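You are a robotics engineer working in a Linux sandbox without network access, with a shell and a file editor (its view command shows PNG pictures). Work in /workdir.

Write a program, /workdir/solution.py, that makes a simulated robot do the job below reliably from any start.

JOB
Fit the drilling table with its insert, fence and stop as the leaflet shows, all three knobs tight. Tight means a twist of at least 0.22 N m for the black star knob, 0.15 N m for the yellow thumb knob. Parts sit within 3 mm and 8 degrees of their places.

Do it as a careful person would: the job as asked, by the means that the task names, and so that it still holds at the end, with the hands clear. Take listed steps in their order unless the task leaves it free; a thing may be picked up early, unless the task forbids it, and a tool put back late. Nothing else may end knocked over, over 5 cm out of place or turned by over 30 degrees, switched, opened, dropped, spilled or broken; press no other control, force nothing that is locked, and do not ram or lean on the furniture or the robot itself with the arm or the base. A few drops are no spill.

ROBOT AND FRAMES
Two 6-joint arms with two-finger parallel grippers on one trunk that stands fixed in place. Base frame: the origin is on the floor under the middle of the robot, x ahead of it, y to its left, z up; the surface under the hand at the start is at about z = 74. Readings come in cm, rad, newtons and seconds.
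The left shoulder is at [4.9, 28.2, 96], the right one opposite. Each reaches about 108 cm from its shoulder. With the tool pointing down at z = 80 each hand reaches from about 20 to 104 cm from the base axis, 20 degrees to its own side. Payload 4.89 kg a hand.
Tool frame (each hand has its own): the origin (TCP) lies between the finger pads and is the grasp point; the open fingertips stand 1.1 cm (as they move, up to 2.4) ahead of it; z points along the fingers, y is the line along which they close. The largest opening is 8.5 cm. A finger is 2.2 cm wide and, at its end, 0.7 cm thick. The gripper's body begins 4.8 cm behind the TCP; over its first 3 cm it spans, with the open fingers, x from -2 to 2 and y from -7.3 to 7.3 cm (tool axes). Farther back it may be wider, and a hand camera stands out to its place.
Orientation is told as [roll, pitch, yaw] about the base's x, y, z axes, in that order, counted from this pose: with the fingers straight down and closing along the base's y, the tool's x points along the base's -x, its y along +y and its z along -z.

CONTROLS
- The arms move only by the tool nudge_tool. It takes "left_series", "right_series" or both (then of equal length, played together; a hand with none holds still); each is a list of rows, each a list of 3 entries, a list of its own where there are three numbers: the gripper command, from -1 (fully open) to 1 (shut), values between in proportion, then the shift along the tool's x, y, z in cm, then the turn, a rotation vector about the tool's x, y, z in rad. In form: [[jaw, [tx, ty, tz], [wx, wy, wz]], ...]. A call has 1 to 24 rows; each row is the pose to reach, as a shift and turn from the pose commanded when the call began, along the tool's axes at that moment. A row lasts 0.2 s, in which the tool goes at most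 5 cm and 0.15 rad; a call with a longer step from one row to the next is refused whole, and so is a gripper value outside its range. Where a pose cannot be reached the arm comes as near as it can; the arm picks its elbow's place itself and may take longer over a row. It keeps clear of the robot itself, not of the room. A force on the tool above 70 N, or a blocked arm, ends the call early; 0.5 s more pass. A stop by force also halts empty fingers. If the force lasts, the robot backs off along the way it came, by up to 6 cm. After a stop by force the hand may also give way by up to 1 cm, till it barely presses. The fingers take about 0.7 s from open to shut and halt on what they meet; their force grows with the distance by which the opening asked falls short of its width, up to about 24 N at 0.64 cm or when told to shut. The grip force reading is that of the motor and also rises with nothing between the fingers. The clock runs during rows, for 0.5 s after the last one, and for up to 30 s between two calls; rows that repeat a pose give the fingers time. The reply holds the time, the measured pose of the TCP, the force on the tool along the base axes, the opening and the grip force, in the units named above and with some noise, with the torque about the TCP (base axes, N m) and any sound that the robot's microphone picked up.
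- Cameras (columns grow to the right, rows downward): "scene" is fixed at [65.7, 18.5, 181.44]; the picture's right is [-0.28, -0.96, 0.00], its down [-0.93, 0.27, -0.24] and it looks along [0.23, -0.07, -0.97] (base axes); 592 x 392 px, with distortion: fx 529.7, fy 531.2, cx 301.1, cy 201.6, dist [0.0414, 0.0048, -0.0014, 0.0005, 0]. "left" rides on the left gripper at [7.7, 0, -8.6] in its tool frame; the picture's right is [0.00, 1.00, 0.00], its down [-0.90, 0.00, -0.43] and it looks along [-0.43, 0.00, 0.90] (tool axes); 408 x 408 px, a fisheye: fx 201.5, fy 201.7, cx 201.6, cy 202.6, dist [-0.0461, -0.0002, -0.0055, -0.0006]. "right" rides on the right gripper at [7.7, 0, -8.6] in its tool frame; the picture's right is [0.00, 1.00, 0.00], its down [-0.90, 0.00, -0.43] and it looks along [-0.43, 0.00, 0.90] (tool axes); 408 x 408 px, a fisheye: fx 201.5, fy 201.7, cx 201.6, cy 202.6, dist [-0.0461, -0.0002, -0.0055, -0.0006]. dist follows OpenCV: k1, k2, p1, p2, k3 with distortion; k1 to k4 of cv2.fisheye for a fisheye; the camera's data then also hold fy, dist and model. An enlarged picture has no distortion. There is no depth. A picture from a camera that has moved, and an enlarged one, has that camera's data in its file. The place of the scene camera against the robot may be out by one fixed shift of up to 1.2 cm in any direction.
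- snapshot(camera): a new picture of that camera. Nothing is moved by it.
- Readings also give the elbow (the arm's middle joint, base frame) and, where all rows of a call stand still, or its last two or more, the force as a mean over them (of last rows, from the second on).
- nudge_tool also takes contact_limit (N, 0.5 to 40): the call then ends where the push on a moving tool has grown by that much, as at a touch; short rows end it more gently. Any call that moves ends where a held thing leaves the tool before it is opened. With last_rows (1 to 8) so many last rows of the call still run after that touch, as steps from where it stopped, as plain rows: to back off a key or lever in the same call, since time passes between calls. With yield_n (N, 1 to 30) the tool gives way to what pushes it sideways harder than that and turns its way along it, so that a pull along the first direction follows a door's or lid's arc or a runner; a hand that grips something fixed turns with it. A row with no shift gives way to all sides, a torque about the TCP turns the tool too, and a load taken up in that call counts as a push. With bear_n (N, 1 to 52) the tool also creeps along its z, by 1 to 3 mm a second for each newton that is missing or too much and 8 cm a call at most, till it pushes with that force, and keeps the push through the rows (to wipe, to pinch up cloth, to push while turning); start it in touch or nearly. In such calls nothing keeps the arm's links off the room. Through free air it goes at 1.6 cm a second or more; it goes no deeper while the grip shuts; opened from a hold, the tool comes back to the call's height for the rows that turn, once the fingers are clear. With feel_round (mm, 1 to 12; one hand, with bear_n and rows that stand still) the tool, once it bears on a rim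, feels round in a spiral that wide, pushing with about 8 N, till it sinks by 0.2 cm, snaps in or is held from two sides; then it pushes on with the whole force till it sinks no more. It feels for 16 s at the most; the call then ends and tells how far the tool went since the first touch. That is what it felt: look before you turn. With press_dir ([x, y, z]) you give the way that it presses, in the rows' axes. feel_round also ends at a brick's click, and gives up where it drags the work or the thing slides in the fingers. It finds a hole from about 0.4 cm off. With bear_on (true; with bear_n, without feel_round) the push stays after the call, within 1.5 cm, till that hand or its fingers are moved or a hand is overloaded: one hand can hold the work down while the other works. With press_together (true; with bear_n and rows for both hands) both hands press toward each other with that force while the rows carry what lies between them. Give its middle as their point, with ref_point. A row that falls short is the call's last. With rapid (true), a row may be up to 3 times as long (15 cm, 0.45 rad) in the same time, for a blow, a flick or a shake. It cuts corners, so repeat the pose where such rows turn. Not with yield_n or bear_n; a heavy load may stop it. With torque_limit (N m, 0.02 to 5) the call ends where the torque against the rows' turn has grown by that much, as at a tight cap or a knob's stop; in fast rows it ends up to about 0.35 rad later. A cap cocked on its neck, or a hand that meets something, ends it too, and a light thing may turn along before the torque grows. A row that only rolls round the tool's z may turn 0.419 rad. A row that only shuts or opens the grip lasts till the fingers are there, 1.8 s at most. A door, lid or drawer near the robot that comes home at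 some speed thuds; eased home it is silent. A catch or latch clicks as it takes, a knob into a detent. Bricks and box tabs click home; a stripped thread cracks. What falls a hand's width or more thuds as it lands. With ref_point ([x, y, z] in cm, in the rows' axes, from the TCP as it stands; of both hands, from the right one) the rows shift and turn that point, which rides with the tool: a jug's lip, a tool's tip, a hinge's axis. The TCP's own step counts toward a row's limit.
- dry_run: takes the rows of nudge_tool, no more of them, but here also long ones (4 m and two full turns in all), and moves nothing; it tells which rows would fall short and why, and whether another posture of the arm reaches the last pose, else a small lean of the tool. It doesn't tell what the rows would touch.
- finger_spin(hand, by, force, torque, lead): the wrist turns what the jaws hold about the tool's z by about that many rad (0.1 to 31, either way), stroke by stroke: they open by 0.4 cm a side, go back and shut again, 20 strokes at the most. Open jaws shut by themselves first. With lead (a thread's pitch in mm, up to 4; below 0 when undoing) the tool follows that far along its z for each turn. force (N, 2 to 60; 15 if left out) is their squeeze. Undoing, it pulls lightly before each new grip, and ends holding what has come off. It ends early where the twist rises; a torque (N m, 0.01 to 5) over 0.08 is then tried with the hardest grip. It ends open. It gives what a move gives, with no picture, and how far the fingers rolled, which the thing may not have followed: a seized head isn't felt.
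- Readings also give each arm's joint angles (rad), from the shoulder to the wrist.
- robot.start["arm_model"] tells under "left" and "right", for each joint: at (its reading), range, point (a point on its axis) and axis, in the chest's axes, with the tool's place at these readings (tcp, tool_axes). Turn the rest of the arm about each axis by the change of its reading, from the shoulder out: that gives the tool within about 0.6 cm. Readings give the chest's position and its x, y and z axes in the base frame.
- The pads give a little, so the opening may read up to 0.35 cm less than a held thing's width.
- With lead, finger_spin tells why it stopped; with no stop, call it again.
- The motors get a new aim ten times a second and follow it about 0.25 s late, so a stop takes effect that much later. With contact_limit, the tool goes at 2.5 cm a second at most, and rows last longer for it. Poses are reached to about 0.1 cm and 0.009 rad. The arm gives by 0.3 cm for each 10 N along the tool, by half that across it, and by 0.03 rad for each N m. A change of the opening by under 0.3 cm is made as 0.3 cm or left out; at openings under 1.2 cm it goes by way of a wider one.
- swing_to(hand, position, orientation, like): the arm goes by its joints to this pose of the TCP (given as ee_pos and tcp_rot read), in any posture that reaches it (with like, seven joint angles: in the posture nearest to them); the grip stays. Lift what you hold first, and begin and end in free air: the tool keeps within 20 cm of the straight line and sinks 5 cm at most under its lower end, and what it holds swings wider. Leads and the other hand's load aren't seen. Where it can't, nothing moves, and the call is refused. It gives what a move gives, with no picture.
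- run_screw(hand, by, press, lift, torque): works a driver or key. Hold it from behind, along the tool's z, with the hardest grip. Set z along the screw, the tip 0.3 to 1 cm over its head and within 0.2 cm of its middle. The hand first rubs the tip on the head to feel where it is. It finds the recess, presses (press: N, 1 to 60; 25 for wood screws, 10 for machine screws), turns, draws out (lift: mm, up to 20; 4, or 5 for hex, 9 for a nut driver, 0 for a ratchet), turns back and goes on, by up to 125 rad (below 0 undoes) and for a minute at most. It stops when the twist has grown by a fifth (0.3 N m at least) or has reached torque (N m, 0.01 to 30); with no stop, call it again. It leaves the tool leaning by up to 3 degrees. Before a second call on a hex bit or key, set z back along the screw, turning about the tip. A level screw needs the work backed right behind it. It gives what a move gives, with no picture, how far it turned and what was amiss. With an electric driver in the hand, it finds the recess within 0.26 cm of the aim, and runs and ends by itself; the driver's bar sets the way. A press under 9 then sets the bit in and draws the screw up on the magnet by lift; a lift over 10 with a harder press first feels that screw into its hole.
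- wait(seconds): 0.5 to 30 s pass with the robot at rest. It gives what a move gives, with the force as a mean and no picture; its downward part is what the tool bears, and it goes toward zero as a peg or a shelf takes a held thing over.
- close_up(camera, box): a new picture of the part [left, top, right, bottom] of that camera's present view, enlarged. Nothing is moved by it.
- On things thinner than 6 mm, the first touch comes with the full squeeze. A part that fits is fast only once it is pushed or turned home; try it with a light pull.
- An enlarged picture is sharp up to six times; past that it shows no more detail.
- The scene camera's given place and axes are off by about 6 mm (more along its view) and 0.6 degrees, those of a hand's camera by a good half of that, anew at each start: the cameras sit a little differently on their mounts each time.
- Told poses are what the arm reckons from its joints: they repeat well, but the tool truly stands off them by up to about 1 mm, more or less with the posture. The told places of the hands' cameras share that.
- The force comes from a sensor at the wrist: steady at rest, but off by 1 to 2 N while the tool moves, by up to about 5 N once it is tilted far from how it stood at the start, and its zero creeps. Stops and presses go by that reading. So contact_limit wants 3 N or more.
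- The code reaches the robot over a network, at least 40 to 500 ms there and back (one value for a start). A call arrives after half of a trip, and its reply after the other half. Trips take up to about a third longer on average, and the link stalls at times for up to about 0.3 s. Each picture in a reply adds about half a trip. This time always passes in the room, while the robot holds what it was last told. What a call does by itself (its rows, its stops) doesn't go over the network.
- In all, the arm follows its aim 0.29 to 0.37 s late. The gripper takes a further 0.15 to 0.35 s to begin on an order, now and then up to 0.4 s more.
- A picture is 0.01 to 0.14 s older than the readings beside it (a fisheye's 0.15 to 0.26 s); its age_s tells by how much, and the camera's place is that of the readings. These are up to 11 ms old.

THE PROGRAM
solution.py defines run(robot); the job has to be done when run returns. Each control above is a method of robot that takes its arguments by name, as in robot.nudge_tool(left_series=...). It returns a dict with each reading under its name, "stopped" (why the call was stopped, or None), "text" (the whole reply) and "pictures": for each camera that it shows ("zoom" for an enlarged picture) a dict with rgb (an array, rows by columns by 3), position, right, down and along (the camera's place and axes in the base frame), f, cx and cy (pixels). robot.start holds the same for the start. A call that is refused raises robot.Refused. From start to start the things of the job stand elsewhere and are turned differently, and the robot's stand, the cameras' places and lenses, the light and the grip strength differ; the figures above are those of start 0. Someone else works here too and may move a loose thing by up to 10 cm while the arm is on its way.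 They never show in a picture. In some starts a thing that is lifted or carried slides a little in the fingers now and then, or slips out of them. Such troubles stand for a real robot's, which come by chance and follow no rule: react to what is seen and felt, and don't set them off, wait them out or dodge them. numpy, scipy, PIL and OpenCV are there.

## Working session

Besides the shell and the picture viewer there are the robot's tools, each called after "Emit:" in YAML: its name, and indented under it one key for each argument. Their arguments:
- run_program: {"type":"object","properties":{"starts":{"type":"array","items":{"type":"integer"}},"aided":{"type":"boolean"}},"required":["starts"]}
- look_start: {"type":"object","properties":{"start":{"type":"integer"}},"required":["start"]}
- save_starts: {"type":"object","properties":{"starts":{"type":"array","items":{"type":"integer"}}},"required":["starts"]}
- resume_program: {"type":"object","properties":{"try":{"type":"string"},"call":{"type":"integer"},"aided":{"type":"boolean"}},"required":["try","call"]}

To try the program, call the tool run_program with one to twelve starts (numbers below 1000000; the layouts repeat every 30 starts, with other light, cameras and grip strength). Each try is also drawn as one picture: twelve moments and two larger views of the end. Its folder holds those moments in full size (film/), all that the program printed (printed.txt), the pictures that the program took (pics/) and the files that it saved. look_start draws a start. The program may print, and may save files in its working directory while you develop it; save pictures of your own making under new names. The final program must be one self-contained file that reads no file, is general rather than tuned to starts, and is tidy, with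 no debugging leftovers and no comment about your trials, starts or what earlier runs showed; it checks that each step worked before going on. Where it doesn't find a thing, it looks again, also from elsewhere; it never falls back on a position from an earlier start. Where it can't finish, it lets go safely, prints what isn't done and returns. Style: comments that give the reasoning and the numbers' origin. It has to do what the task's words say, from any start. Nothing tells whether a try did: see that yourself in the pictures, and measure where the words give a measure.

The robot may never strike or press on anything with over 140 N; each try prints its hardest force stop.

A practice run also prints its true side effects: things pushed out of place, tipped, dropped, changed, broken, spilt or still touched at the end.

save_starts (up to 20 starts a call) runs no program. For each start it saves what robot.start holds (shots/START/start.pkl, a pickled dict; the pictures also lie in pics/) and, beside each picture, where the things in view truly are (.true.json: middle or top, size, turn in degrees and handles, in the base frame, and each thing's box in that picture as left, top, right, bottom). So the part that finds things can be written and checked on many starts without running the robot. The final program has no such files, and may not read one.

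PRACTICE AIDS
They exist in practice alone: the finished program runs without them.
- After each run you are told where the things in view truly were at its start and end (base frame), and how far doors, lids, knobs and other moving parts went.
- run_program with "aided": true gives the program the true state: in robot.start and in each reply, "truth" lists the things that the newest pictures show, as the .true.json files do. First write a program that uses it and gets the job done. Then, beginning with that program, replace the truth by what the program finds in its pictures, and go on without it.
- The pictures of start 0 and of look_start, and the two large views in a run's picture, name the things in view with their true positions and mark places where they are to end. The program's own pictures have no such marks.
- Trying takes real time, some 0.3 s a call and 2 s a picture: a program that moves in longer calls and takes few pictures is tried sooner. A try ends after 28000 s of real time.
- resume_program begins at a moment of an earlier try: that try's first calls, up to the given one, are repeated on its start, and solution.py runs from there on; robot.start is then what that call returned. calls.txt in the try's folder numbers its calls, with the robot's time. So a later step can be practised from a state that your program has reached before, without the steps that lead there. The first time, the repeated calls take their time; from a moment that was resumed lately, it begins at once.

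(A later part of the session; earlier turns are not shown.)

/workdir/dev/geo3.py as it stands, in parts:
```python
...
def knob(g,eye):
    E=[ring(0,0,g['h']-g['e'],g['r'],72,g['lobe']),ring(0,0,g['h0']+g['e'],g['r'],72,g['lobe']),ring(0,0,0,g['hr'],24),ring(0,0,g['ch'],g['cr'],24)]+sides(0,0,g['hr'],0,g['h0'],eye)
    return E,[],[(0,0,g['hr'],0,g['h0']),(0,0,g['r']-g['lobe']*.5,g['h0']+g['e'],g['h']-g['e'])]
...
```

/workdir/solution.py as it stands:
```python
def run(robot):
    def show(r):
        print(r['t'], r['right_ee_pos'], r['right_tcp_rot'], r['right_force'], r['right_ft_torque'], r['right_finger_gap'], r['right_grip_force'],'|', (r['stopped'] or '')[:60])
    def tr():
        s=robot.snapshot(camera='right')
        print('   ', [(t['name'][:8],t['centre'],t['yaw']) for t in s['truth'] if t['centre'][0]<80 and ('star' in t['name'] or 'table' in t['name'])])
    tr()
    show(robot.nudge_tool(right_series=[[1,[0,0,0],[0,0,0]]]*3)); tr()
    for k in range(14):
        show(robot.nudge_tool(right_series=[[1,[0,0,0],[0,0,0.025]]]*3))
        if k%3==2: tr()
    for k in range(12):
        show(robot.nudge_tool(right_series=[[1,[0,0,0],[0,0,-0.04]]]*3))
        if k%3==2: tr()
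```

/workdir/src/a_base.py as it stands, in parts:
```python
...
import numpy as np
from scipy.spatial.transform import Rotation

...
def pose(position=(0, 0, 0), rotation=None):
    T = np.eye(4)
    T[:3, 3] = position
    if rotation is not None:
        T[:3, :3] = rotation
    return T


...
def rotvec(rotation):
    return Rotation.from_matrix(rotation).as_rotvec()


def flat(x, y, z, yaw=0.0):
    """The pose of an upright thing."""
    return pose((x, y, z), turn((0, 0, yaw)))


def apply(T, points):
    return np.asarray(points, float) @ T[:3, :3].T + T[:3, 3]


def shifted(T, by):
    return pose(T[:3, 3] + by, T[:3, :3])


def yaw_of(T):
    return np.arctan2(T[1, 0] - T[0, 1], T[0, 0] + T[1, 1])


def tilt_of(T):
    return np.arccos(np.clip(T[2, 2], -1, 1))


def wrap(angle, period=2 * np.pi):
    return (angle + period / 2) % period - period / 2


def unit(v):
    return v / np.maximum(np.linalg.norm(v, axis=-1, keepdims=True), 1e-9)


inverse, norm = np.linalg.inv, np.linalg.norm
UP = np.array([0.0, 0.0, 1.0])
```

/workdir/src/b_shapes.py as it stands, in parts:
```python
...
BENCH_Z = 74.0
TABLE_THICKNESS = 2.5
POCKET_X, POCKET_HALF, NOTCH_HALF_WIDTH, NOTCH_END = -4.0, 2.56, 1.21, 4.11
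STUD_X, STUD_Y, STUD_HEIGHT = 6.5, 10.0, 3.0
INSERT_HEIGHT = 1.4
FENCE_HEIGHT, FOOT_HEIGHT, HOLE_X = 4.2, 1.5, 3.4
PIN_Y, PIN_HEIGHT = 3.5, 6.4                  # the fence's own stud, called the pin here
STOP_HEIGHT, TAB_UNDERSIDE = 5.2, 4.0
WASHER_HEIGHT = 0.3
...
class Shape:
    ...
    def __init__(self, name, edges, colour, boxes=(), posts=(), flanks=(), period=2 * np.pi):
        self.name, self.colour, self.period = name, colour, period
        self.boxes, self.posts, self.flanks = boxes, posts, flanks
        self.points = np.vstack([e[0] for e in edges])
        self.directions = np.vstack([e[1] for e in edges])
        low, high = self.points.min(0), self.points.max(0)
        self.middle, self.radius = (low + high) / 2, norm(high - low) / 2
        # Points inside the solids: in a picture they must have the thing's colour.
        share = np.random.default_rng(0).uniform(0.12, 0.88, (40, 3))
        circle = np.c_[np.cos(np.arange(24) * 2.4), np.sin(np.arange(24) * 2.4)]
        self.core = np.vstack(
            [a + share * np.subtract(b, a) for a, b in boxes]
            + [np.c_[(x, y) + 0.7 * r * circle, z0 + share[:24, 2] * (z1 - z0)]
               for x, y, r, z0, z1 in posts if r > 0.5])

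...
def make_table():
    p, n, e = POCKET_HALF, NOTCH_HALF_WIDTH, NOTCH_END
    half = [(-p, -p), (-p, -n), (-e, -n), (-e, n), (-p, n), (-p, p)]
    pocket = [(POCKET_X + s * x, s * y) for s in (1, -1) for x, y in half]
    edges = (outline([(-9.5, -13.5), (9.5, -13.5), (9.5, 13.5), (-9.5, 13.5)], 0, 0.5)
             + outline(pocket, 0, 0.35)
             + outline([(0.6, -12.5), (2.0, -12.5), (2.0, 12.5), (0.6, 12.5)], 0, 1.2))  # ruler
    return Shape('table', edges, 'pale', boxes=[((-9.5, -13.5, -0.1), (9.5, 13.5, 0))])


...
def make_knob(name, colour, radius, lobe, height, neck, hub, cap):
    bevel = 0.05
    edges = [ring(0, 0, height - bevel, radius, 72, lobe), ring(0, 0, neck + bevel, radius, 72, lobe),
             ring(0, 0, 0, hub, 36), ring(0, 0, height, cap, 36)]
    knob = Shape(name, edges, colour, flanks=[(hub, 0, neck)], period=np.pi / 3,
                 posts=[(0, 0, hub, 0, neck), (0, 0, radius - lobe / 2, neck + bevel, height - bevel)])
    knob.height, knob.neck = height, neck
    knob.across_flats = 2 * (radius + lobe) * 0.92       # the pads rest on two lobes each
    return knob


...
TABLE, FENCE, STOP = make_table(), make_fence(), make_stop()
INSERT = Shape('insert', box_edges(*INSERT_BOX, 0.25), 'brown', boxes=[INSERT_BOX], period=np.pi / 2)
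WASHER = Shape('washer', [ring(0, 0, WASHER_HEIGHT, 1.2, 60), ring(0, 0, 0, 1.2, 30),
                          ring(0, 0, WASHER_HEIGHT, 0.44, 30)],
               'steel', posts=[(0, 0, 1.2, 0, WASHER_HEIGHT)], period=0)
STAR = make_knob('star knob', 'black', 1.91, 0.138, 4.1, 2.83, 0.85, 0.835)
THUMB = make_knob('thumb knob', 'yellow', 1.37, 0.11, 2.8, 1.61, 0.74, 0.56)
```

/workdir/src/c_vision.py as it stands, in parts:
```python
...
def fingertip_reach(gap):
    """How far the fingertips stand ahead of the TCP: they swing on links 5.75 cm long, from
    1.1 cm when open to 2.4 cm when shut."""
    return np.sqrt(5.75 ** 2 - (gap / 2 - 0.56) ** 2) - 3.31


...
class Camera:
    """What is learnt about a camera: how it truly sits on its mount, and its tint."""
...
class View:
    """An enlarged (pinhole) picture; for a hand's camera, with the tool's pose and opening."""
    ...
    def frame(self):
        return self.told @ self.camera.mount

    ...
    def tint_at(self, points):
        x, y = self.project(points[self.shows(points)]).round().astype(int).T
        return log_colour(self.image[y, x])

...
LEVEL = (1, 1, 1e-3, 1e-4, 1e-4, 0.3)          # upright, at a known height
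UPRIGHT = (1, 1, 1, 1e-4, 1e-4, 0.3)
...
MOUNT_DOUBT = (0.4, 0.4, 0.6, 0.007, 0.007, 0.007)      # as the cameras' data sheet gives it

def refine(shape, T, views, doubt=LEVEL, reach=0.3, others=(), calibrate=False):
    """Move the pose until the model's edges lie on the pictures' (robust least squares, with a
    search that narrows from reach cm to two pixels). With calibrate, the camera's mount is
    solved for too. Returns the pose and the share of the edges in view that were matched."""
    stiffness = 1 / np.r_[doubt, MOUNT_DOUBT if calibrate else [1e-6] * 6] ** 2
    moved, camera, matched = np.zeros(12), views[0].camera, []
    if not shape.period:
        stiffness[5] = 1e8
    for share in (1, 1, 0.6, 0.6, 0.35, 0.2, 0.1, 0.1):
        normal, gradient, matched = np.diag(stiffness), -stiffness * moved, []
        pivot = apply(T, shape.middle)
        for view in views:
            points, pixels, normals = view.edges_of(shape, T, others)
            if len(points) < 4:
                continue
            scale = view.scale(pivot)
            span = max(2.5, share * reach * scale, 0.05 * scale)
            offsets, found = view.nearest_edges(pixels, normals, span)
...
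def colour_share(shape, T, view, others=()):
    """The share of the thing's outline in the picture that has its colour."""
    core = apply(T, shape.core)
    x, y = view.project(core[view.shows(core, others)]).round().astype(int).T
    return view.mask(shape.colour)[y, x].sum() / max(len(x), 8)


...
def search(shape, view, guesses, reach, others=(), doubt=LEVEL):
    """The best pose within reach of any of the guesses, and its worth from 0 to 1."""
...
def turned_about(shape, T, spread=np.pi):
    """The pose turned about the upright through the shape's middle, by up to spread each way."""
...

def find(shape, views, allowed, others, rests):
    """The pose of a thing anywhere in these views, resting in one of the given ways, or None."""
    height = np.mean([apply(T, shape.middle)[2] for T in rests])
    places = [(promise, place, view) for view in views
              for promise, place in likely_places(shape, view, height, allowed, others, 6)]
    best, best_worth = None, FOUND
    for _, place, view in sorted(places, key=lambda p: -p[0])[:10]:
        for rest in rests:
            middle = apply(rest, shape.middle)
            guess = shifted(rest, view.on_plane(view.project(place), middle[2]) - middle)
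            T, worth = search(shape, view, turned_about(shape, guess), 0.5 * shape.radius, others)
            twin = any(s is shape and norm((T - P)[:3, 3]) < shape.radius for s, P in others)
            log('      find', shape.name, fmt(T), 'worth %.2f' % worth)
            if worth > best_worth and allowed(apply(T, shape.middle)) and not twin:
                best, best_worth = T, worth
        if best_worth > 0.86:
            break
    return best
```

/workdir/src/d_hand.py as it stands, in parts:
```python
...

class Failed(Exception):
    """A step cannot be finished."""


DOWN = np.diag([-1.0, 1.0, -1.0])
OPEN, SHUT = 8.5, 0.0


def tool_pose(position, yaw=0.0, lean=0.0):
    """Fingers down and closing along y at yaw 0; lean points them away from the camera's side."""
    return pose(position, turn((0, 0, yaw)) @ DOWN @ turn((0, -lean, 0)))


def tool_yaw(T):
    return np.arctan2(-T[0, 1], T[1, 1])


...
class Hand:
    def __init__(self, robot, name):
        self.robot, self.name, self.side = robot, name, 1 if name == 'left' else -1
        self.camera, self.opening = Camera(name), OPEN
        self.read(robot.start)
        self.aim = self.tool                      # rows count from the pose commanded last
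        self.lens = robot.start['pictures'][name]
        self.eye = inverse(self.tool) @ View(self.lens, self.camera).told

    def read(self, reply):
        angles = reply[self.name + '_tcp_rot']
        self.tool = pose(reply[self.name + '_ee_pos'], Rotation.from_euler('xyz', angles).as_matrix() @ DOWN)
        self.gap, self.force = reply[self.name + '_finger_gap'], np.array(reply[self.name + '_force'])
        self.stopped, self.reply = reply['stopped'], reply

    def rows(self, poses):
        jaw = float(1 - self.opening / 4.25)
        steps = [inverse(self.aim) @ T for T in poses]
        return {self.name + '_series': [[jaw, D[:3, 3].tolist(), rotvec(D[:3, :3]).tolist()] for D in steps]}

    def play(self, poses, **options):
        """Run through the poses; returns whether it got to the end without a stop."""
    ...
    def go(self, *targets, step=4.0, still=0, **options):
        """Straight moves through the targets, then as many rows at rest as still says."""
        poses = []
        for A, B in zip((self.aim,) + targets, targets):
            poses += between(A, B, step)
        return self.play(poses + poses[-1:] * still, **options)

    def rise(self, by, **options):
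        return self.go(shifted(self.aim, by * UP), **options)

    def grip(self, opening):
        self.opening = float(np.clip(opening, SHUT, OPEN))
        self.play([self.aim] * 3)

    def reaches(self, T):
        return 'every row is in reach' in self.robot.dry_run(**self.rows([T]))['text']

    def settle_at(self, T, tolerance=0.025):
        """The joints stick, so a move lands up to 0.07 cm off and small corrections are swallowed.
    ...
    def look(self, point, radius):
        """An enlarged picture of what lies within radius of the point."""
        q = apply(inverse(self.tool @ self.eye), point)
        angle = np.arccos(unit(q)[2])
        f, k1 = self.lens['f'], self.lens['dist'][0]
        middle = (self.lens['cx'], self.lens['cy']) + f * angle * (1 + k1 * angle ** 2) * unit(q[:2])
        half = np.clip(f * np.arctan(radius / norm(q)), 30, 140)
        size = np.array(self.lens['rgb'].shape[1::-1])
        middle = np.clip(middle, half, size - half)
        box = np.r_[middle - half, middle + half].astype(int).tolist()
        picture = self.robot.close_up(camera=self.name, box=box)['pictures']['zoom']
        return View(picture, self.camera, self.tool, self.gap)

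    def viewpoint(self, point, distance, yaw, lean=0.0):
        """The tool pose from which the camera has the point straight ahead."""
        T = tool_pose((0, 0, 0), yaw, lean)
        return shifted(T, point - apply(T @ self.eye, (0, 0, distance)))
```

```bash
cd /workdir && python3 - <<'EOF'
s=open('src/c_vision.py').read()
s=s.replace("def refine(shape, T, views, doubt=LEVEL, reach=0.3, others=(), calibrate=False):","def refine(shape, T, views, doubt=LEVEL, reach=0.3, others=(), axes=np.eye(3), calibrate=False):")
s=s.replace('''search that narrows from reach cm to two pixels). With calibrate, the camera's mount is
    solved for too. Returns the pose and the share of the edges in view that were matched."""
    stiffness = 1 / np.r_[doubt, MOUNT_DOUBT if calibrate else [1e-6] * 6] ** 2
    moved, camera, matched = np.zeros(12), views[0].camera, []
    if not shape.period:
        stiffness[5] = 1e8
''','''search that narrows from reach cm to two pixels). The doubt counts along the given axes. With
    calibrate, the camera's mount is solved for too. Returns the pose and the share of the edges
    in view that were matched."""
    frames = block_diag(axes, axes, np.eye(6))
    stiffness = frames / np.r_[doubt, MOUNT_DOUBT if calibrate else [1e-6] * 6] ** 2 @ frames.T
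    if not shape.period:
        stiffness[3:6, 3:6] += 1e8 * np.outer(T[:3, 2], T[:3, 2])
    moved, camera, matched = np.zeros(12), views[0].camera, []
''')
s=s.replace("np.diag(stiffness), -stiffness * moved, []","stiffness.copy(), -stiffness @ moved, []")
s=s.replace("def find(shape, views, allowed, others, rests):","def find(shape, views, allowed, others, rests, doubt=LEVEL):")
s=s.replace("0.5 * shape.radius, others)\n","0.5 * shape.radius, others, doubt)\n")
open('src/c_vision.py','w').write(s)
s=open('src/a_base.py').read()
s=s.replace("from scipy.spatial","from scipy.linalg import block_diag\nfrom scipy.spatial")
open('src/a_base.py','w').write(s)
s=open('src/b_shapes.py').read()
s=s.replace("        low, high = self.points.min(0)","        self.extremes = np.vstack([self.points] + [(x, y, top) for x, y, _, _, top in posts])\n        low, high = self.points.min(0)")
s=s.replace("boxes=[((-9.5, -13.5, -0.1), (9.5, 13.5, 0))])","boxes=[((-9.5, -13.5, -0.1), (9.5, 13.5, 0))],\n                 posts=[(STUD_X, y, 0.4, 0, STUD_HEIGHT) for y in (STUD_Y, -STUD_Y)])")
s=s.replace("    knob.height, knob.neck = height, neck\n    knob.across_flats = 2 * (radius + lobe) * 0.92       # the pads rest on two lobes each\n","    knob.height, knob.neck = height, neck\n")
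open('src/b_shapes.py','w').write(s)
s=open('src/d_hand.py').read()
s=s.replace('''        picture = self.robot.close_up(camera=self.name, box=box)['pictures']['zoom']
        return View(picture, self.camera''','''        self.read(self.robot.close_up(camera=self.name, box=box))
        return View(self.reply['pictures']['zoom'], self.camera''')
s=s.replace('''class Failed(Exception):
    """A step cannot be finished."""
''','''class Failed(Exception):
    """The job cannot be finished."""


class Retry(Exception):
    """Something was not as expected: look again and repeat the step."""
''')
s=s.replace('''        return 'every row is in reach' in self.robot.dry_run(**self.rows([T]))['text']
''','''        """With 1.5 cm to spare: at full stretch the arm moves badly."""
        outward = unit((T[:3, 3] - self.pivot) * (1, 1, 0))
        poses = [shifted(T, 1.5 * outward + z * UP) for z in (3, 0)]
        return 'every row is in reach' in self.robot.dry_run(**self.rows(poses))['text']
''')
s=s.replace("        self.lens = robot","        self.pivot = np.array(robot.start['arm_model'][name]['point'][0])\n        self.lens = robot")
s=s.replace('''    def grip(self''','''    def touch_down(self, by):
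        """Sink by short rows, so that a touch ends the move gently; returns whether it touched."""
        return not self.rise(-by, step=0.15, contact_limit=4)

    def grip(self''')
open('src/d_hand.py','w').write(s)
EOF
cat > src/e_job.py <<'EOF'


# -------------------------------------------------------------------------------------- job

class Grip:
    """Pads on two faces, width apart, at point; the fingertips go depth past it."""

    def __init__(self, point, depth, width, play, yaws):
        self.point, self.depth, self.width, self.play, self.yaws = point, depth, width, play, yaws

    def tool(self, T, yaw, lean):
        at = tool_pose(apply(T, self.point), wrap(yaw_of(T) + yaw), lean)
        return at @ pose((0, 0, self.depth - fingertip_reach(self.width)))


QUARTERS, SIXTHS = np.arange(4) * np.pi / 2, np.arange(6) * np.pi / 3
GRIPS = {
    INSERT: Grip((0, 0, 1.05), 0.4, 5.0, 0.8, QUARTERS),
    FENCE: Grip((0, 0, 3.2), 1.2, 1.8, 1.4, QUARTERS[1::2]),
    WASHER: Grip((0, 0, 0.15), 0.35, 2.4, 1.2, [0]),
    STAR: Grip((0, 0, 3.45), 0.6, 3.8, 1.3, SIXTHS),
    THUMB: Grip((0, 0, 2.2), 0.6, 2.75, 1.3, SIXTHS),
    STOP: Grip((-2.4, 0, 4.3), 0.9, 3.4, 1.2, QUARTERS[::2]),
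}
BOARD_Z, RISER_Z = BENCH_Z + 0.9, BENCH_Z + 1.7
WORK_X = 65.0


def on_bench(points):
    """The part of the bench between its front edge and the leaflet that the arms can get to."""
    return (points[..., 0] > 45) & (points[..., 0] < 109) & (abs(points[..., 1]) < 64)


class Part:
    def __init__(self, shape, T):
        self.shape, self.pose, self.fitted = shape, T, False

    @property
    def middle(self):
        return apply(self.pose, self.shape.middle)


class Job:
    def __init__(self, robot):
        self.robot, self.scene, self.parts = robot, Camera('scene'), []
        self.left, self.right = Hand(robot, 'left'), Hand(robot, 'right')

    def others(self, part):
        return [(p.shape, p.pose) for p in self.parts if p is not part]

    def update(self, part, T):
        log('  update', part.shape.name, fmt(T), 'by', np.round((T - part.pose)[:3, 3], 3), '%.3f' % wrap(yaw_of(T) - yaw_of(part.pose)))
        if part.fitted:
            change = T @ inverse(part.pose)
            for p in self.parts:
                if p.fitted and p is not part and (part.shape is TABLE or p.shape in (STOP, THUMB)):
                    p.pose = change @ p.pose
        part.pose = T

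    # ---------------------------------------------------------------------------- moving

    def skyline(self, a, b, margin, load=None):
        """The top of the tallest thing within margin of the level line from a to b."""
        points = np.vstack([apply(p.pose, p.shape.extremes) for p in self.parts if p is not load] + [(*a[:2], BOARD_Z)])
        offsets, way = points[:, :2] - a[:2], (b - a)[:2]
        share = np.clip(offsets @ way / (way @ way + 1e-6), 0, 1)
        return points[norm(offsets - share[:, None] * way, axis=1) < margin, 2].max()

    def travel(self, hand, T, load=None):
        """Up, across and down to T, clear of everything known."""
        if load is None:
            height = self.skyline(hand.aim[:3, 3], T[:3, 3], 12) + 4.0
        else:
            below = hand.tool[2, 3] - apply(load.pose, load.shape.extremes)[:, 2].min()
            height = self.skyline(hand.aim[:3, 3], T[:3, 3], 4 + load.shape.radius, load) + max(below, 2.5) + 1.0
        way = [shifted(P, (height - P[2, 3]) * UP) for P in (hand.aim, T) if P[2, 3] < height - 0.1]
        if not hand.go(*way, T, still=1):
            raise Retry('the %s hand was stopped: %s' % (hand.name, hand.stopped))

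    def park(self, hand):
        """Beside the robot, out of the other arm's way and the scene camera's view."""
        T = tool_pose((52, 48 * hand.side, 102))
        if norm((hand.aim - T)[:3, 3]) > 1:
            hand.go(shifted(hand.aim, max(0, 94 - hand.aim[2, 3]) * UP), T)

    def use(self, hand):
        self.park(self.right if hand is self.left else self.left)
        return hand

    def hand_for(self, part):
        return self.use(self.left if part.middle[1] > 3 else self.right)

    # --------------------------------------------------------------------------- looking

    def scene_views(self):
        """The whole view, then overlapping tiles of it enlarged 2.4 times."""
        self.park(self.left)
        self.park(self.right)
        size = np.array(self.robot.start['pictures']['scene']['rgb'].shape[1::-1])

        def enlarged(corner, share):
            box = np.r_[corner * size, (corner + share) * size].astype(int).tolist()
            return View(self.robot.close_up(camera='scene', box=box)['pictures']['zoom'], self.scene)

        whole = enlarged(np.zeros(2), 1.0)
        self.learn_grey(whole, (62, 0))
        corners = [np.array([u, v]) for u in (0, 0.29, 0.58) for v in (0, 0.29, 0.58)]
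        return whole, [enlarged(corner, 0.42) for corner in corners]

    def learn_grey(self, view, centre):
        grid = np.array([(centre[0] + x, centre[1] + y, BENCH_Z) for x in range(-12, 13, 2) for y in range(-30, 31, 2)])
        view.camera.grey = np.median(view.tint_at(grid), axis=0)
        log('grey', view.camera.name, view.camera.grey)

    def survey(self):
        whole, tiles = self.scene_views()
        for shape, z in ((TABLE, BENCH_Z + TABLE_THICKNESS), (FENCE, BOARD_Z), (STOP, BOARD_Z), (INSERT, BOARD_Z),
                         (STAR, BOARD_Z), (STAR, BOARD_Z), (THUMB, BOARD_Z), (WASHER, RISER_Z), (WASHER, RISER_Z)):
            T = find(shape, [whole] if shape.radius > 8 else tiles, on_bench, self.others(None), [flat(0, 0, z)])
            if T is None:
                raise Failed('the %s was not found' % shape.name)
            log('survey', shape.name, fmt(T))
            self.parts.append(Part(shape, T))
        self.table, self.fence = self.parts[:2]
        self.table.fitted = True

    def view_of(self, hand, point, distance, yaw, radius, lean=0.0):
        """Move so that the camera faces the point, fingertips clear of what is there, and look."""
        for more in (0, 0.15, 0.3, 0.45):
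            T = hand.viewpoint(point, distance, yaw, lean + more)
            short = self.skyline(T[:3, 3], T[:3, 3], 8) + 4.0 - T[2, 3]
            T = hand.viewpoint(point, distance + 1.3 * max(short, 0), yaw, lean + more)
            if hand.reaches(T):
                break
        self.travel(hand, T)
        return hand.look(point, radius)

    def calibrate(self, hand):
        """Find how the hand's camera sits: the table must come out the same from every side."""
        hand.grip(OPEN)
        table, others = self.table, self.others(self.table)
        middle = apply(table.pose, (-1, 0, 0))
        views = [self.view_of(hand, middle, 25, yaw, 17, lean)
                 for yaw, lean in ((-1.5, 0), (-0.7, 0.3), (0, 0), (0.7, -0.3), (1.5, 0))]
        self.learn_grey(views[2], middle - (16, 0, 0))
        T = search(TABLE, views[2], turned_about(TABLE, table.pose, 0.07), 3, others)[0]
        for reach in (1.0, 0.5, 0.2):
            T, matched = refine(TABLE, T, views, LEVEL, reach, others, calibrate=True)
        log('calib', hand.name, fmt(T), matched, np.round(hand.camera.mount[:3, 3], 2), np.round(rotvec(hand.camera.mount[:3, :3]), 4))
        if matched < 0.85:
            raise Retry('the table does not look the same from all sides')
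        self.update(table, T)

    def measure(self, hand, part):
        """Look at a part from two sides; returns whether it is there."""
        shape, others, views, T = part.shape, self.others(part), [], part.pose
        for yaw, room in ((0.45, 3.5), (-0.45, 1.5)):
            views.append(self.view_of(hand, apply(T, shape.middle), 16 + 0.65 * shape.radius, yaw, shape.radius + room))
            T, worth = search(shape, views[-1], turned_about(shape, T, 0.1), room - 0.5, others, UPRIGHT)
            log('  measure', shape.name, fmt(T), 'worth %.2f' % worth, 'colour %.2f' % colour_share(shape, T, views[-1], others))
            if worth < 0.6:
                return False
        for reach in (0.5, 0.15):
            T, matched = refine(shape, T, views, UPRIGHT, reach, others)
        log('  measure', shape.name, fmt(T), 'matched %.2f' % matched)
        if matched > 0.7:
            self.update(part, T)
        return matched > 0.7

    def seek(self, part):
        """Find a part that is not where it was."""
        shape, others = part.shape, self.others(part)
        rests = [flat(0, 0, BENCH_Z + TABLE_THICKNESS if shape is TABLE else BOARD_Z)]
        hand = self.hand_for(part)
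        hand.grip(OPEN)
        view = self.view_of(hand, part.middle, 30, 0, 20)
        T = find(shape, [view], on_bench, others, rests, UPRIGHT)
        if T is None:
            whole, tiles = self.scene_views()
            T = find(shape, [whole] if shape.radius > 8 else tiles, on_bench, others, rests)
        if T is None:
            raise Failed('the %s was not found again' % shape.name)
        self.update(part, T)

    def locate(self, part, hand=None):
        for _ in range(3):
            hand = self.use(hand) if hand else self.hand_for(part)
            if self.measure(hand, part):
                return hand
            self.seek(part)
        raise Failed('the %s cannot be made out' % part.shape.name)

    # -------------------------------------------------------------------------- handling

    def draw_table_near(self):
        """Two fingers spread in the pocket pull on its front wall, either side of the notch."""
        hand, table = self.left, self.table
        hand.grip(2.4)
        G = tool_pose(apply(table.pose, (POCKET_X - 1, 0, fingertip_reach(3.5) - 0.9)), yaw_of(table.pose))
        self.travel(hand, shifted(G, 1.5 * UP))
        hand.touch_down(1.5)
        if hand.tool[2, 3] > G[2, 3] + 0.6:
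            raise Retry('the fingers missed the pocket')
        hand.grip(3.55)
        goal = flat(WORK_X, *table.pose[1:3, 3])
        end = goal @ inverse(table.pose) @ hand.aim
        hand.go(shifted(end, (-0.45, 0, 0)), end, step=1.0)
        hand.grip(2.4)
        hand.rise(4)
        self.update(table, goal)

    def pick(self, hand, part, liked_yaw):
        """Grip a located part and lift it; returns its pose in the tool's frame."""
        shape, grip, others = part.shape, GRIPS[part.shape], self.others(part)
        yaws = sorted(grip.yaws, key=lambda a: abs(wrap(yaw_of(part.pose) + a - liked_yaw)))
        ways = [(yaw, lean) for lean in (0, 0.1, 0.2, 0.3, 0.4) for yaw in yaws[:2]]
        way = next((w for w in ways if hand.reaches(grip.tool(part.pose, *w))), None)
        if way is None:
            raise Failed('the %s is out of reach' % shape.name)
        log('pick', shape.name, way)
        hand.grip(grip.width + grip.play)
        above = apply(part.pose, shape.extremes)[:, 2].max() - apply(part.pose, grip.point)[2] + grip.depth + 0.8
        self.travel(hand, shifted(grip.tool(part.pose, *way), above * UP))
        T, matched = refine(shape, part.pose, [hand.look(part.middle, shape.radius + 0.7)], LEVEL, 0.3, others)
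        log('  pregrasp matched %.2f' % matched)
        if matched < 0.6:
            raise Retry('the %s has moved' % shape.name)
        self.update(part, T)
        G = grip.tool(T, *way)
        hand.settle_at(shifted(G, above * UP), 0.05)
        hand.touch_down(hand.tool[2, 3] - G[2, 3])
        if hand.tool[2, 3] > G[2, 3] + 0.3:
            raise Retry('the fingers met something above the %s' % shape.name)
        hand.grip(SHUT)
        if abs(hand.gap - grip.width) > 0.35:
            raise Retry('the fingers closed to %.1f cm on the %s' % (hand.gap, shape.name))
        held = inverse(hand.tool) @ T
        hand.rise(1.5, still=1)
        return self.check_hold(hand, part, held)

    def check_hold(self, hand, part, held):
        """Look how the part sits in the fingers now: it can slide and turn between the pads."""
        shape, T = part.shape, hand.tool @ held
        part.pose = T
        if abs(hand.gap - GRIPS[shape].width) > 0.5:
            raise Retry('the %s slipped out of the fingers' % shape.name)
        view = hand.look(part.middle, shape.radius + 0.8)
        T = hand.tool @ held
        part.pose, matched = refine(shape, T, [view], (0.3, 0.1, 0.1, 0.03, 0.1, 0.03), 0.25, axes=hand.tool[:3, :3])
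        new = inverse(hand.tool) @ part.pose
        log('  hold', shape.name, np.round((new - held)[:3, 3], 3), np.round(rotvec(new[:3, :3] @ held[:3, :3].T), 3), 'matched %.2f' % matched)
        return new

    def seat(self, part, base, offset, entry, liked_yaw):
        """Bring the part to offset on base, coming straight down from entry cm above that."""
        shape, grip = part.shape, GRIPS[part.shape]
        hand = self.locate(part)
        held = self.pick(hand, part, liked_yaw)

        def over(height):
            goal = base.pose @ pose(np.add(offset, height * UP))
            askew = wrap(liked_yaw - tool_yaw(goal @ inverse(held)))
            if shape in (WASHER, STAR, THUMB):
                goal = goal @ flat(0, 0, 0, askew)
            else:
                goal = goal @ flat(0, 0, 0, shape.period * round(askew / shape.period))
            return goal @ inverse(held)

        self.travel(hand, over(entry + 0.7), part)
        held = self.check_hold(hand, part, held)
        T, matched = refine(base.shape, base.pose, [hand.look(base.middle, 20)], LEVEL, 0.4, self.others(base))
        log('  base matched %.2f' % matched, fmt(T), np.round((T - base.pose)[:3, 3], 3), '%.3f' % (yaw_of(T) - yaw_of(base.pose)))
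        hand.settle_at(over(entry + 0.4))
        hand.touch_down(entry + 0.6)
        left = hand.tool[2, 3] - over(0)[2, 3]
        log('  lowered', shape.name, 'left %.2f' % left, np.round((hand.tool - over(0))[:2, 3], 3))
        if left > entry - 0.35:
            hand.play([hand.aim] * 3, bear_n=8, feel_round=3, press_dir=(-hand.tool[2, :3]).tolist())
            log('  felt', hand.reply['text'].split('\n')[-3:], 'left %.2f' % (hand.tool[2, 3] - over(0)[2, 3]))
            hand.touch_down(max(0.1, hand.tool[2, 3] - over(0)[2, 3] + 0.2))
            log('  lowered', shape.name, 'left %.2f' % (hand.tool[2, 3] - over(0)[2, 3]))
        part.pose = hand.tool @ held
        hand.grip(grip.width + 0.7)
        return hand

    def put(self, part, base, offset, entry, liked_yaw):
        hand = self.seat(part, base, offset, entry, liked_yaw)
        hand.rise(entry + 2)
        part.pose = shifted(part.pose, (apply(base.pose, offset) - part.pose[:3, 3]))
        part.pose = flat(*part.pose[:3, 3], yaw_of(part.pose))
        part.fitted = True
        hand.grip(OPEN)
        self.locate(base, hand)
        self.measure(hand, part)
        log('PUT', part.shape.name, fmt(inverse(base.pose) @ part.pose), offset)

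    def screw(self, part, base, offset, pitch, torque):
        hand = self.seat(part, base, np.add(offset, 0.7 * UP), 0.5, 0.0)
        grip = GRIPS[part.shape]
        part.pose = flat(*apply(base.pose, offset)[:2], part.pose[2, 3], yaw_of(part.pose))
        hand.grip(grip.width + 1.2)
        hand.settle_at(grip.tool(part.pose, wrap(-yaw_of(part.pose)) - wrap(-yaw_of(part.pose), np.pi / 3), 0), 0.04)
        for _ in range(5):
            hand.read(self.robot.finger_spin(hand=hand.name, by=31, force=15, torque=torque, lead=pitch))
            hand.aim, hand.opening = hand.tool, hand.gap
            log('  spin t=%.0f' % hand.reply['t'], fmt(hand.tool @ pose(rotation=DOWN)), hand.reply['fingers rolled'], hand.reply['strokes'], hand.stopped)
            if hand.stopped:
                break
        hand.grip(SHUT)
        for _ in range(3):
            hand.play([hand.aim @ flat(0, 0, 0, 0.02)] * 4)
            log('  twist', hand.reply[hand.name + '_ft_torque'])
        hand.grip(grip.width + 1.5)
        hand.rise(4)
        part.pose[2, 3] = apply(base.pose, offset)[2]
        part.fitted = True
        self.locate(base, hand)

    def attempt(self, step, *arguments):
        for _ in range(4):
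            try:
                return step(*arguments)
            except Retry as reason:
                print('Trying again:', reason)
                for hand in (self.left, self.right):
                    if hand.aim[2, 3] < 92:
                        hand.grip(hand.gap + 0.8)
                        hand.rise(6)
        raise Failed('gave up')

    def run(self):
        self.survey()
        table, fence, stop, insert, *stars, thumb = self.parts[:7]
        washers = self.parts[7:]
        self.attempt(self.calibrate, self.left)
        self.attempt(self.draw_table_near)
        self.attempt(self.calibrate, self.use(self.right))
        self.locate(table, self.left)
        self.attempt(self.put, insert, table, (POCKET_X, 0, -INSERT_HEIGHT), INSERT_HEIGHT, np.pi / 2)
        self.attempt(self.put, fence, table, (STUD_X - HOLE_X, 0, 0), STUD_HEIGHT, np.pi / 2)
        self.locate(table, self.right)
        for washer, y in zip(washers, (STUD_Y, -STUD_Y)):
            self.attempt(self.put, washer, table, (STUD_X, y, FOOT_HEIGHT), STUD_HEIGHT - FOOT_HEIGHT, 0.0)
        for star, y in zip(stars, (STUD_Y, -STUD_Y)):
            self.attempt(self.screw, star, table, (STUD_X, y, FOOT_HEIGHT + WASHER_HEIGHT), 1.25, 0.35)
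        self.locate(fence, self.left)
        self.attempt(self.put, stop, fence, (0, PIN_Y, 0), FENCE_HEIGHT, 0.0)
        self.locate(fence, self.right)
        self.attempt(self.screw, thumb, fence, (0, PIN_Y, STOP_HEIGHT), 1.0, 0.25)
        self.park(self.right)


def run(robot):
    robot = Watch(robot)
    try:
        Job(robot).run()
    except Failed as reason:
        print('Not done:', reason)
EOF
cat > dev/log.py <<'EOF'


def log(*a): print(*a, flush=True)
def fmt(T): return '%s yaw %.3f tilt %.3f'%(np.round(T[:3,3],2),yaw_of(T),tilt_of(T))


class Watch:
    """dev only: reports changes in the truth"""
    def __init__(s, robot):
        s.robot, s.start, s.known, s.n = robot, robot.start, [], 0
        s.see(robot.start)
    def see(s, r):
        for t in r.get('truth') or []:
            key=(t['name'],np.array(t['centre']),t['tilt'])
            if not any(k[0]==key[0] and norm(k[1]-key[1])<0.25 and abs(k[2]-key[2])<2 for k in s.known):
                s.known.append(key)
                if s.n: log('   TRUTH #%d'%s.n,t['name'],t['centre'],t['yaw'],t['tilt'])
    def __getattr__(s, name):
        def call(**k):
            r=getattr(s.robot,name)(**k); s.n+=1; s.see(r)
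            if r.get('stopped') and 'as much as was asked' not in r['stopped']: log('   STOP #%d'%s.n,name,r['stopped'])
            return r
        return call
EOF
cat > dev/build.sh <<'EOF'
cd /workdir && cat src/[a-z]_*.py dev/log.py > solution.py && python3 -m py_compile solution.py && wc -l solution.py
EOF
sh dev/build.sh
```

```text
1008 solution.py
```

Emit:
run_program:
  starts: [0]
  aided: true

```text
start 0: the program crashed; ended at 17 s after 16 calls; force stops 0; side effects: none; picture: runs/016_start0/film.png
truly, at the start (base frame, cm): drilling table middle [87.6, 7.8, 76.7], turned -86.0 degrees; drilling insert middle [88.8, 34.1, 75.6], turned -92.0 degrees; drilling fence middle [96.9, 40.9, 78.1], turned -92.0 degrees; fence stop middle [89.4, 48.1, 77.5], turned -92.0 degrees; fence washer middle [89.5, -12.5, 75.8], turned -90.0 degrees; fence washer middle [96.5, -12.5, 75.8], turned -90.0 degrees; black star knob middle [96.5, -20.5, 76.9], turned -90.0 degrees; black star knob middle [90.5, -26.0, 76.9], turned -90.0 degrees; yellow thumb knob middle [96.5, -32.0, 76.3], turned -90.0 degrees; knob board middle [93.0, -22.5, 74.8], turned -90.0 degrees
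truly, at the end (base frame, cm): drilling table middle [87.6, 7.8, 76.7], turned -86.0 degrees; drilling insert middle [88.8, 34.1, 75.6], turned -92.0 degrees; drilling fence middle [96.9, 40.9, 78.1], turned -92.0 degrees; fence stop middle [89.4, 48.1, 77.5], turned -92.0 degrees; fence washer middle [89.5, -12.5, 75.8], turned -90.0 degrees; fence washer middle [96.5, -12.5, 75.8], turned -90.0 degrees; black star knob middle [96.5, -20.5, 76.9], turned -90.0 degrees; black star knob middle [90.5, -26.0, 76.9], turned -90.0 degrees; yellow thumb knob middle [96.5, -32.0, 76.3], turned -90.0 degrees; drilling table leaflet middle [119.7, 10.1, 87.3], turned -95.0 degrees; fence board middle [92.5, 41.0, 74.4], turned -92.0 degrees; knob board middle [93.0, -22.5, 74.8], turned -90.0 degrees
t 0.000 worth 1.00
survey table [87.25  8.17 76.5 ] yaw 0.078 tilt 0.000
      find fence [94.13 41.52 74.9 ] yaw -0.023 tilt 0.000 worth 0.94
survey fence [94.13 41.52 74.9 ] yaw -0.023 tilt 0.000
      find stop [89.99 48.6  74.9 ] yaw -0.041 tilt 0.000 worth 0.96
survey stop [89.99 48.6  74.9 ] yaw -0.041 tilt 0.000
      find insert [88.33 34.59 74.9 ] yaw -0.022 tilt 0.000 worth 0.96
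survey insert [88.33 34.59 74.9 ] yaw -0.022 tilt 0.000
      find star knob [ 96.25 -20.24  74.9 ] yaw 0.526 tilt 0.000 worth 0.95
survey star knob [ 96.25 -20.24  74.9 ] yaw 0.526 tilt 0.000
      find star knob [ 90.28 -25.8   74.9 ] yaw 0.519 tilt 0.000 worth 0.96
survey star knob [ 90.28 -25.8   74.9 ] yaw 0.519 tilt 0.000
      find thumb knob [ 96.3  -31.79  74.9 ] yaw 0.531 tilt 0.000 worth 0.96
survey thumb knob [ 96.3  -31.79  74.9 ] yaw 0.531 tilt 0.000
      find washer [ 96.23 -12.21  75.7 ] yaw 0.000 tilt 0.000 worth 0.98
survey washer [ 96.23 -12.21  75.7 ] yaw 0.000 tilt 0.000
      find washer [ 89.22 -12.25  75.7 ] yaw -0.000 tilt 0.000 worth 1.00
survey washer [ 89.22 -12.25  75.7 ] yaw -0.000 tilt 0.000
    left t=12.7 [ 52.    47.98 101.98] F [ 0.3  0.2 -0.4] gap 8.52  
   TRUTH #15 drilling table leaflet [119.7, 10.1, 87.3] -95.0 0
   TRUTH #15 fence board [92.5, 41.0, 74.4] -92.0 0
    left t=16.6 [86.05 11.2  90.38] F [-0.1 -0.8  0.5] gap 8.52  
Traceback (most recent call last):
  File "solution.py", line 983, in run
    Job(robot).run()
    ~~~~~~~~~~~~~~^^
  File "solution.py", line 962, in run
    self.attempt(self.calibrate, self.left)
    ~~~~~~~~~~~~^^^^^^^^^^^^^^^^^^^^^^^^^^^
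  File "solution.py", line 949, in attempt
    return step(*arguments)
  File "solution.py", line 770, in calibrate
    views = [self.view_of(hand, middle, 25, yaw, 17, lean)
             ~~~~~~~~~~~~^^^^^^^^^^^^^^^^^^^^^^^^^^^^^^^^^
  File "solution.py", line 763, in view_of
    return hand.look(point, radius)
           ~~~~~~~~~^^^^^^^^^^^^^^^
  File "solution.py", line 621, in look
    self.read(self.robot.close_up(camera=self.name, box=box))
    ~~~~~~~~~^^^^^^^^^^^^^^^^^^^^^^^^^^^^^^^^^^^^^^^^^^^^^^^^
  File "solution.py", line 548, in read
    angles = reply[self.name + '_tcp_rot']
             ~~~~~^^^^^^^^^^^^^^^^^^^^^^^^
KeyError: 'left_tcp_rot'
```

```bash
cd /workdir && python3 - <<'EOF'
s=open('src/d_hand.py').read()
s=s.replace('''        self.read(self.robot.close_up(camera=self.name, box=box))
        return View(self.reply['pictures']['zoom'], self.camera, self.tool, self.gap)''','''        view = View(self.robot.close_up(camera=self.name, box=box)['pictures']['zoom'], self.camera, self.tool, self.gap)
        log('    eye', np.round((inverse(self.tool) @ view.told)[:3, 3], 3), np.round(rotvec((inverse(self.tool) @ view.told @ inverse(self.eye))[:3, :3]), 4))
        return view''')
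open('src/d_hand.py','w').write(s)
EOF
sh dev/build.sh; wc -l src/*
```

```text
1009 solution.py
   66 src/a_base.py
  150 src/b_shapes.py
  285 src/c_vision.py
  127 src/d_hand.py
  358 src/e_job.py
  986 total
```

Emit:
run_program:
  starts: [0]
  aided: true

```text
start 0: the program crashed; ended at 86 s after 63 calls; force stops 0; side effects: none; picture: runs/017_start0/film.png
truly, at the start (base frame, cm): drilling table middle [87.6, 7.8, 76.7], turned -86.0 degrees; drilling insert middle [88.8, 34.1, 75.6], turned -92.0 degrees; drilling fence middle [96.9, 40.9, 78.1], turned -92.0 degrees; fence stop middle [89.4, 48.1, 77.5], turned -92.0 degrees; fence washer middle [89.5, -12.5, 75.8], turned -90.0 degrees; fence washer middle [96.5, -12.5, 75.8], turned -90.0 degrees; black star knob middle [96.5, -20.5, 76.9], turned -90.0 degrees; black star knob middle [90.5, -26.0, 76.9], turned -90.0 degrees; yellow thumb knob middle [96.5, -32.0, 76.3], turned -90.0 degrees; knob board middle [93.0, -22.5, 74.8], turned -90.0 degrees
truly, at the end (base frame, cm): drilling table middle [65.3, 7.7, 76.7], turned -90.0 degrees; drilling insert middle [88.8, 34.1, 75.6], turned -92.0 degrees; drilling fence middle [96.9, 40.9, 78.1], turned -92.0 degrees; fence stop middle [89.4, 48.1, 77.5], turned -92.0 degrees; fence washer middle [89.5, -12.5, 75.8], turned -90.0 degrees; fence washer middle [96.5, -12.5, 75.8], turned -90.0 degrees; black star knob middle [96.5, -20.5, 76.9], turned -90.0 degrees; black star knob middle [90.5, -26.0, 76.9], turned -90.0 degrees; yellow thumb knob middle [96.5, -32.0, 76.3], turned -90.0 degrees; fence board middle [92.5, 41.0, 74.4], turned -92.0 degrees; orange t-shirt middle [122.4, 51.0, 77.5], its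 own corners (two of the hem, then the upper outer ends) [[114.3, 51.5, 74.2], [121.9, 53.3, 74.1], [124.0, 41.2, 74.1], [116.3, 58.3, 74.3]], the middle of its top edge [131.6, 45.7, 74.2], 17% lying open; drilling table leaflet middle [119.7, 10.1, 87.3], turned -95.0 degrees
3 -8.656] [ 0.0009 -0.001   0.0004]
  measure table [65.32  7.61 76.53] yaw 0.006 tilt 0.000 worth 1.00 colour 0.91
    left t=82.4 [61.87  9.35 91.97] F [0.2 0.  0.4] gap 2.4  
    eye [ 7.642 -0.057 -8.681] [-0.0004  0.0017  0.0015]
  measure table [65.28  7.6  76.54] yaw 0.005 tilt 0.000 worth 1.00 colour 0.91
  measure table [65.3   7.6  76.53] yaw 0.006 tilt 0.000 matched 1.00
  update table [65.3   7.6  76.53] yaw 0.006 tilt 0.000 by [-0.072 -0.165  0.033] 0.002
Traceback (most recent call last):
  File "solution.py", line 984, in run
    Job(robot).run()
    ~~~~~~~~~~~~~~^^
  File "solution.py", line 967, in run
    self.attempt(self.put, insert, table, (POCKET_X, 0, -INSERT_HEIGHT), INSERT_HEIGHT, np.pi / 2)
    ~~~~~~~~~~~~^^^^^^^^^^^^^^^^^^^^^^^^^^^^^^^^^^^^^^^^^^^^^^^^^^^^^^^^^^^^^^^^^^^^^^^^^^^^^^^^^^
  File "solution.py", line 950, in attempt
    return step(*arguments)
  File "solution.py", line 915, in put
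    hand = self.seat(part, base, offset, entry, liked_yaw)
  File "solution.py", line 885, in seat
    hand = self.locate(part)
  File "solution.py", line 816, in locate
    if self.measure(hand, part):
       ~~~~~~~~~~~~^^^^^^^^^^^^
  File "solution.py", line 786, in measure
    views.append(self.view_of(hand, apply(T, shape.middle), 16 + 0.65 * shape.radius, yaw, shape.radius + room))
                 ~~~~~~~~~~~~^^^^^^^^^^^^^^^^^^^^^^^^^^^^^^^^^^^^^^^^^^^^^^^^^^^^^^^^^^^^^^^^^^^^^^^^^^^^^^^^^^
  File "solution.py", line 763, in view_of
    self.travel(hand, T)
    ~~~~~~~~~~~^^^^^^^^^
  File "solution.py", line 705, in travel
    if not hand.go(*way, T, still=1):
           ~~~~~~~^^^^^^^^^^^^^^^^^^
  File "solution.py", line 579, in go
    return self.play(poses + poses[-1:] * still, **options)
           ~~~~~~~~~^^^^^^^^^^^^^^^^^^^^^^^^^^^^^^^^^^^^^^^
  File "solution.py", line 562, in play
    self.read(self.robot.nudge_tool(**self.rows(part), **options))
              ~~~~~~~~~~~~~~~~~~~~~^^^^^^^^^^^^^^^^^^^^^^^^^^^^^^
  File "solution.py", line 1006, in call
    r=getattr(s.robot,name)(**k); s.n+=1; s.see(r)
                                          ~~~~~^^^
  File "solution.py", line 1000, in see
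    key=(t['name'],np.array(t['centre']),t['tilt'])
                                         ~^^^^^^^^
KeyError: 'tilt'
```

```bash
cd /workdir && sed -i "s/t\['tilt'\]/t.get('tilt',0)/g; s/t\['yaw'\]/t.get('yaw')/" dev/log.py && sed -i "s/        for t in r.get('truth') or \[\]:/        for t in [t for t in r.get('truth') or [] if 'centre' in t]:/" dev/log.py; sh dev/build.sh; sed -n '/^survey washer/,$p' runs/017_start0/printed.txt | cut -c1-150 | head -60
```

```text
1009 solution.py
survey washer [ 96.23 -12.21  75.7 ] yaw 0.000 tilt 0.000
      find washer [ 89.22 -12.25  75.7 ] yaw -0.000 tilt 0.000 worth 1.00
survey washer [ 89.22 -12.25  75.7 ] yaw -0.000 tilt 0.000
    left t=13.1 [ 51.98  47.98 102.02] F [ 0.5  0.2 -0.2] gap 8.52  
   TRUTH #15 drilling table leaflet [119.7, 10.1, 87.3] -95.0 0
   TRUTH #15 fence board [92.5, 41.0, 74.4] -92.0 0
    left t=17.0 [86.02 11.22 90.35] F [0.  0.4 0. ] gap 8.52  
    eye [ 7.638 -0.013 -8.69 ] [-0.0016  0.0014  0.0002]
    left t=20.1 [80.78 12.72 88.88] F [ 0.   0.6 -0.2] gap 8.52  
    eye [ 7.639 -0.038 -8.623] [-0.0011  0.0005  0.0008]
    left t=23.1 [83.09  8.1  90.37] F [ 0.   0.3 -0.1] gap 8.52  
    eye [ 7.675 -0.055 -8.619] [-0.0003 -0.0008  0.0017]
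    left t=26.0 [85.54  7.42 90.74] F [-0.1 -0.2 -0.4] gap 8.52  
    eye [ 7.693 -0.023 -8.626] [0.0006 0.0005 0.0011]
    left t=29.0 [85.98  5.   90.39] F [-0.2  0.3  0.3] gap 8.52  
    eye [ 7.733 -0.065 -8.624] [ 0.001  -0.      0.0002]
grey left [1.01566315e-04 7.81259537e-02 5.14012623e+00]
calib left [87.66  7.72 76.5 ] yaw 0.075 tilt 0.000 0.9990990990990991 [0.19 0.13 0.28] [ 0.0059 -0.002  -0.0004]
  update table [87.66  7.72 76.5 ] yaw 0.075 tilt 0.000 by [ 0.408 -0.45  -0.   ] -0.004
    left t=32.1 [85.99  5.01 90.4 ] F [0.  0.1 0.4] gap 2.37  
    left t=35.6 [82.7   7.31 79.39] F [ 0.5 -0.2  0.1] gap 2.4  
    left t=38.4 [82.71  7.32 77.9 ] F [0.4 0.2 1.4] gap 2.37  {'contact_limit': 4}
    left t=40.2 [82.7   7.32 77.91] F [0.4 0.1 0.5] gap 3.63  
   TRUTH #34 drilling table [67.4, 7.7, 76.7] -89.0 0
    left t=45.4 [61.89  7.71 78.23] F [10.9 -0.6  6.2] gap 3.6  
   TRUTH #35 drilling table [65.4, 7.7, 76.7] -90.0 0
    left t=46.7 [59.89  7.69 78.22] F [ 5.4  0.3 14.1] gap 3.6  
   STOP #36 nudge_tool stopped in row 1 (left hand): the held thing left the tool; the commanded pose is now the measured one
    left t=48.7 [59.83  7.66 77.7 ] F [ 0.7 -1.4  0. ] gap 2.37 stopped in row 1 (left hand): the held thing left the tool; the comman 
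    left t=49.6 [59.81  7.72 81.71] F [ 0.1  0.1 -0.2] gap 2.4  
  update table [65.    7.72 76.5 ] yaw 0.000 tilt 0.000 by [-22.658   0.      0.   ] -0.075
    left t=53.4 [ 52.02  47.98 102.07] F [ 0.  -0.5  0.1] gap 2.4  
    right t=54.8 [ 51.98 -48.04 102.  ] F [ 0.1 -0.1 -0.5] gap 8.52  
    right t=59.1 [63.75 10.88 90.51] F [-0.1 -0.3 -0.3] gap 8.52  
    eye [ 7.707  0.084 -8.525] [-0.0017  0.003  -0.0002]
    right t=62.3 [58.48 12.39 88.96] F [-0.9  0.1  0.4] gap 8.52  
    eye [ 7.653  0.076 -8.511] [-0.0015 -0.0002  0.0016]
    right t=65.2 [60.81  7.71 90.54] F [ 0.   0.1 -0.6] gap 8.52  
    eye [ 7.573  0.035 -8.535] [-0.0007  0.0012  0.0017]
    right t=68.2 [64.8   8.4  90.85] F [-0.9 -0.9  0.1] gap 8.52  
    eye [ 7.546 -0.059 -8.542] [-0.0004  0.0015  0.0006]
    right t=71.4 [63.78  4.5  90.54] F [-0.1  0.  -0.2] gap 8.52  
    eye [ 7.647 -0.088 -8.515] [0.0006 0.0008 0.0004]
grey right [-1.5709400e-03  4.8440933e-02  4.9763842e+00]
calib right [65.37  7.77 76.5 ] yaw 0.004 tilt 0.000 0.9972826086956522 [ 0.05  0.24 -0.63] [0.0034 0.0009 0.0008]
  update table [65.37  7.77 76.5 ] yaw 0.004 tilt 0.000 by [ 0.37   0.051 -0.   ] 0.004
    right t=76.0 [ 51.96 -48.03 102.01] F [-0.5  0.3 -0.6] gap 8.52  
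    left t=79.5 [61.88  6.14 91.89] F [ 0.  -0.2  0.3] gap 2.4  
    eye [ 7.706 -0.053 -8.656] [ 0.0009 -0.001   0.0004]
  measure table [65.32  7.61 76.53] yaw 0.006 tilt 0.000 worth 1.00 colour 0.91
    left t=82.4 [61.87  9.35 91.97] F [0.2 0.  0.4] gap 2.4  
    eye [ 7.642 -0.057 -8.681] [-0.0004  0.0017  0.0015]
  measure table [65.28  7.6  76.54] yaw 0.005 tilt 0.000 worth 1.00 colour 0.91
  measure table [65.3   7.6  76.53] yaw 0.006 tilt 0.000 matched 1.00
  update table [65.3   7.6  76.53] yaw 0.006 tilt 0.000 by [-0.072 -0.165  0.033] 0.002
Traceback (most recent call last):
```

```bash
cd /workdir && cat > dev/x2.py <<'EOF'

def run(robot):
    global log
    L=Hand(robot,'left'); plog=log; log=lambda *a:None
    for p,yaw in (((70,20,95),0),((70,20,95),1.5),((85,30,90),0),((85,0,90),0),((60,0,90),0)):
        L.go(tool_pose(p,yaw),still=1); a=L.tool.copy()
        s=robot.snapshot(camera='left'); c=s['pictures']['left']; 
        L.read(robot.wait(seconds=1)); b=L.tool.copy()
        c2=robot.snapshot(camera='left')['pictures']['left']
        plog(p,yaw,'drift',np.round((b-a)[:3,3],2),'cam drift',np.round(c2['position']-c['position'],2),'delta',np.round(c2['position']-apply(b,(7.7,0,-8.6)),3), 'left_ee_pos' in s)
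    T=flat(87.62,7.75,76.5,0.072)
    for gap in (2.4,):
        L.grip(gap)
        at=lambda x,y,d:tool_pose(apply(T,(POCKET_X+x,y,fingertip_reach(gap)-d)),0.072)
        L.go(at(0,0,-6)); L.go(at(0,0,-0.5))
        for d in np.arange(0.4,1.65,0.15):
            L.go(at(0,0,d),still=2); plog('depth %.2f'%d,np.round(L.tool[2,3]-fingertip_reach(gap),2),L.force)
        for d in (1.1,0.5):
            for dx,dy,r0 in ((-1,0,1.2),(0,1,0.2)):
                L.go(at(0,0,d))
                for r in np.arange(r0,r0+0.56,0.08):
                    L.go(at(dx*r,dy*r,d),still=2); plog('d',d,(dx,dy),'%.2f'%r,np.round(apply(inverse(T),L.tool[:3,3])-(POCKET_X,0,fingertip_reach(gap)),2),L.force)
                    if norm(L.force)>4: break
        L.go(at(0,0,1)); L.rise(5)
EOF
cat src/[a-d]_*.py dev/log.py dev/x2.py > solution.py
```

```text
(no output)
```

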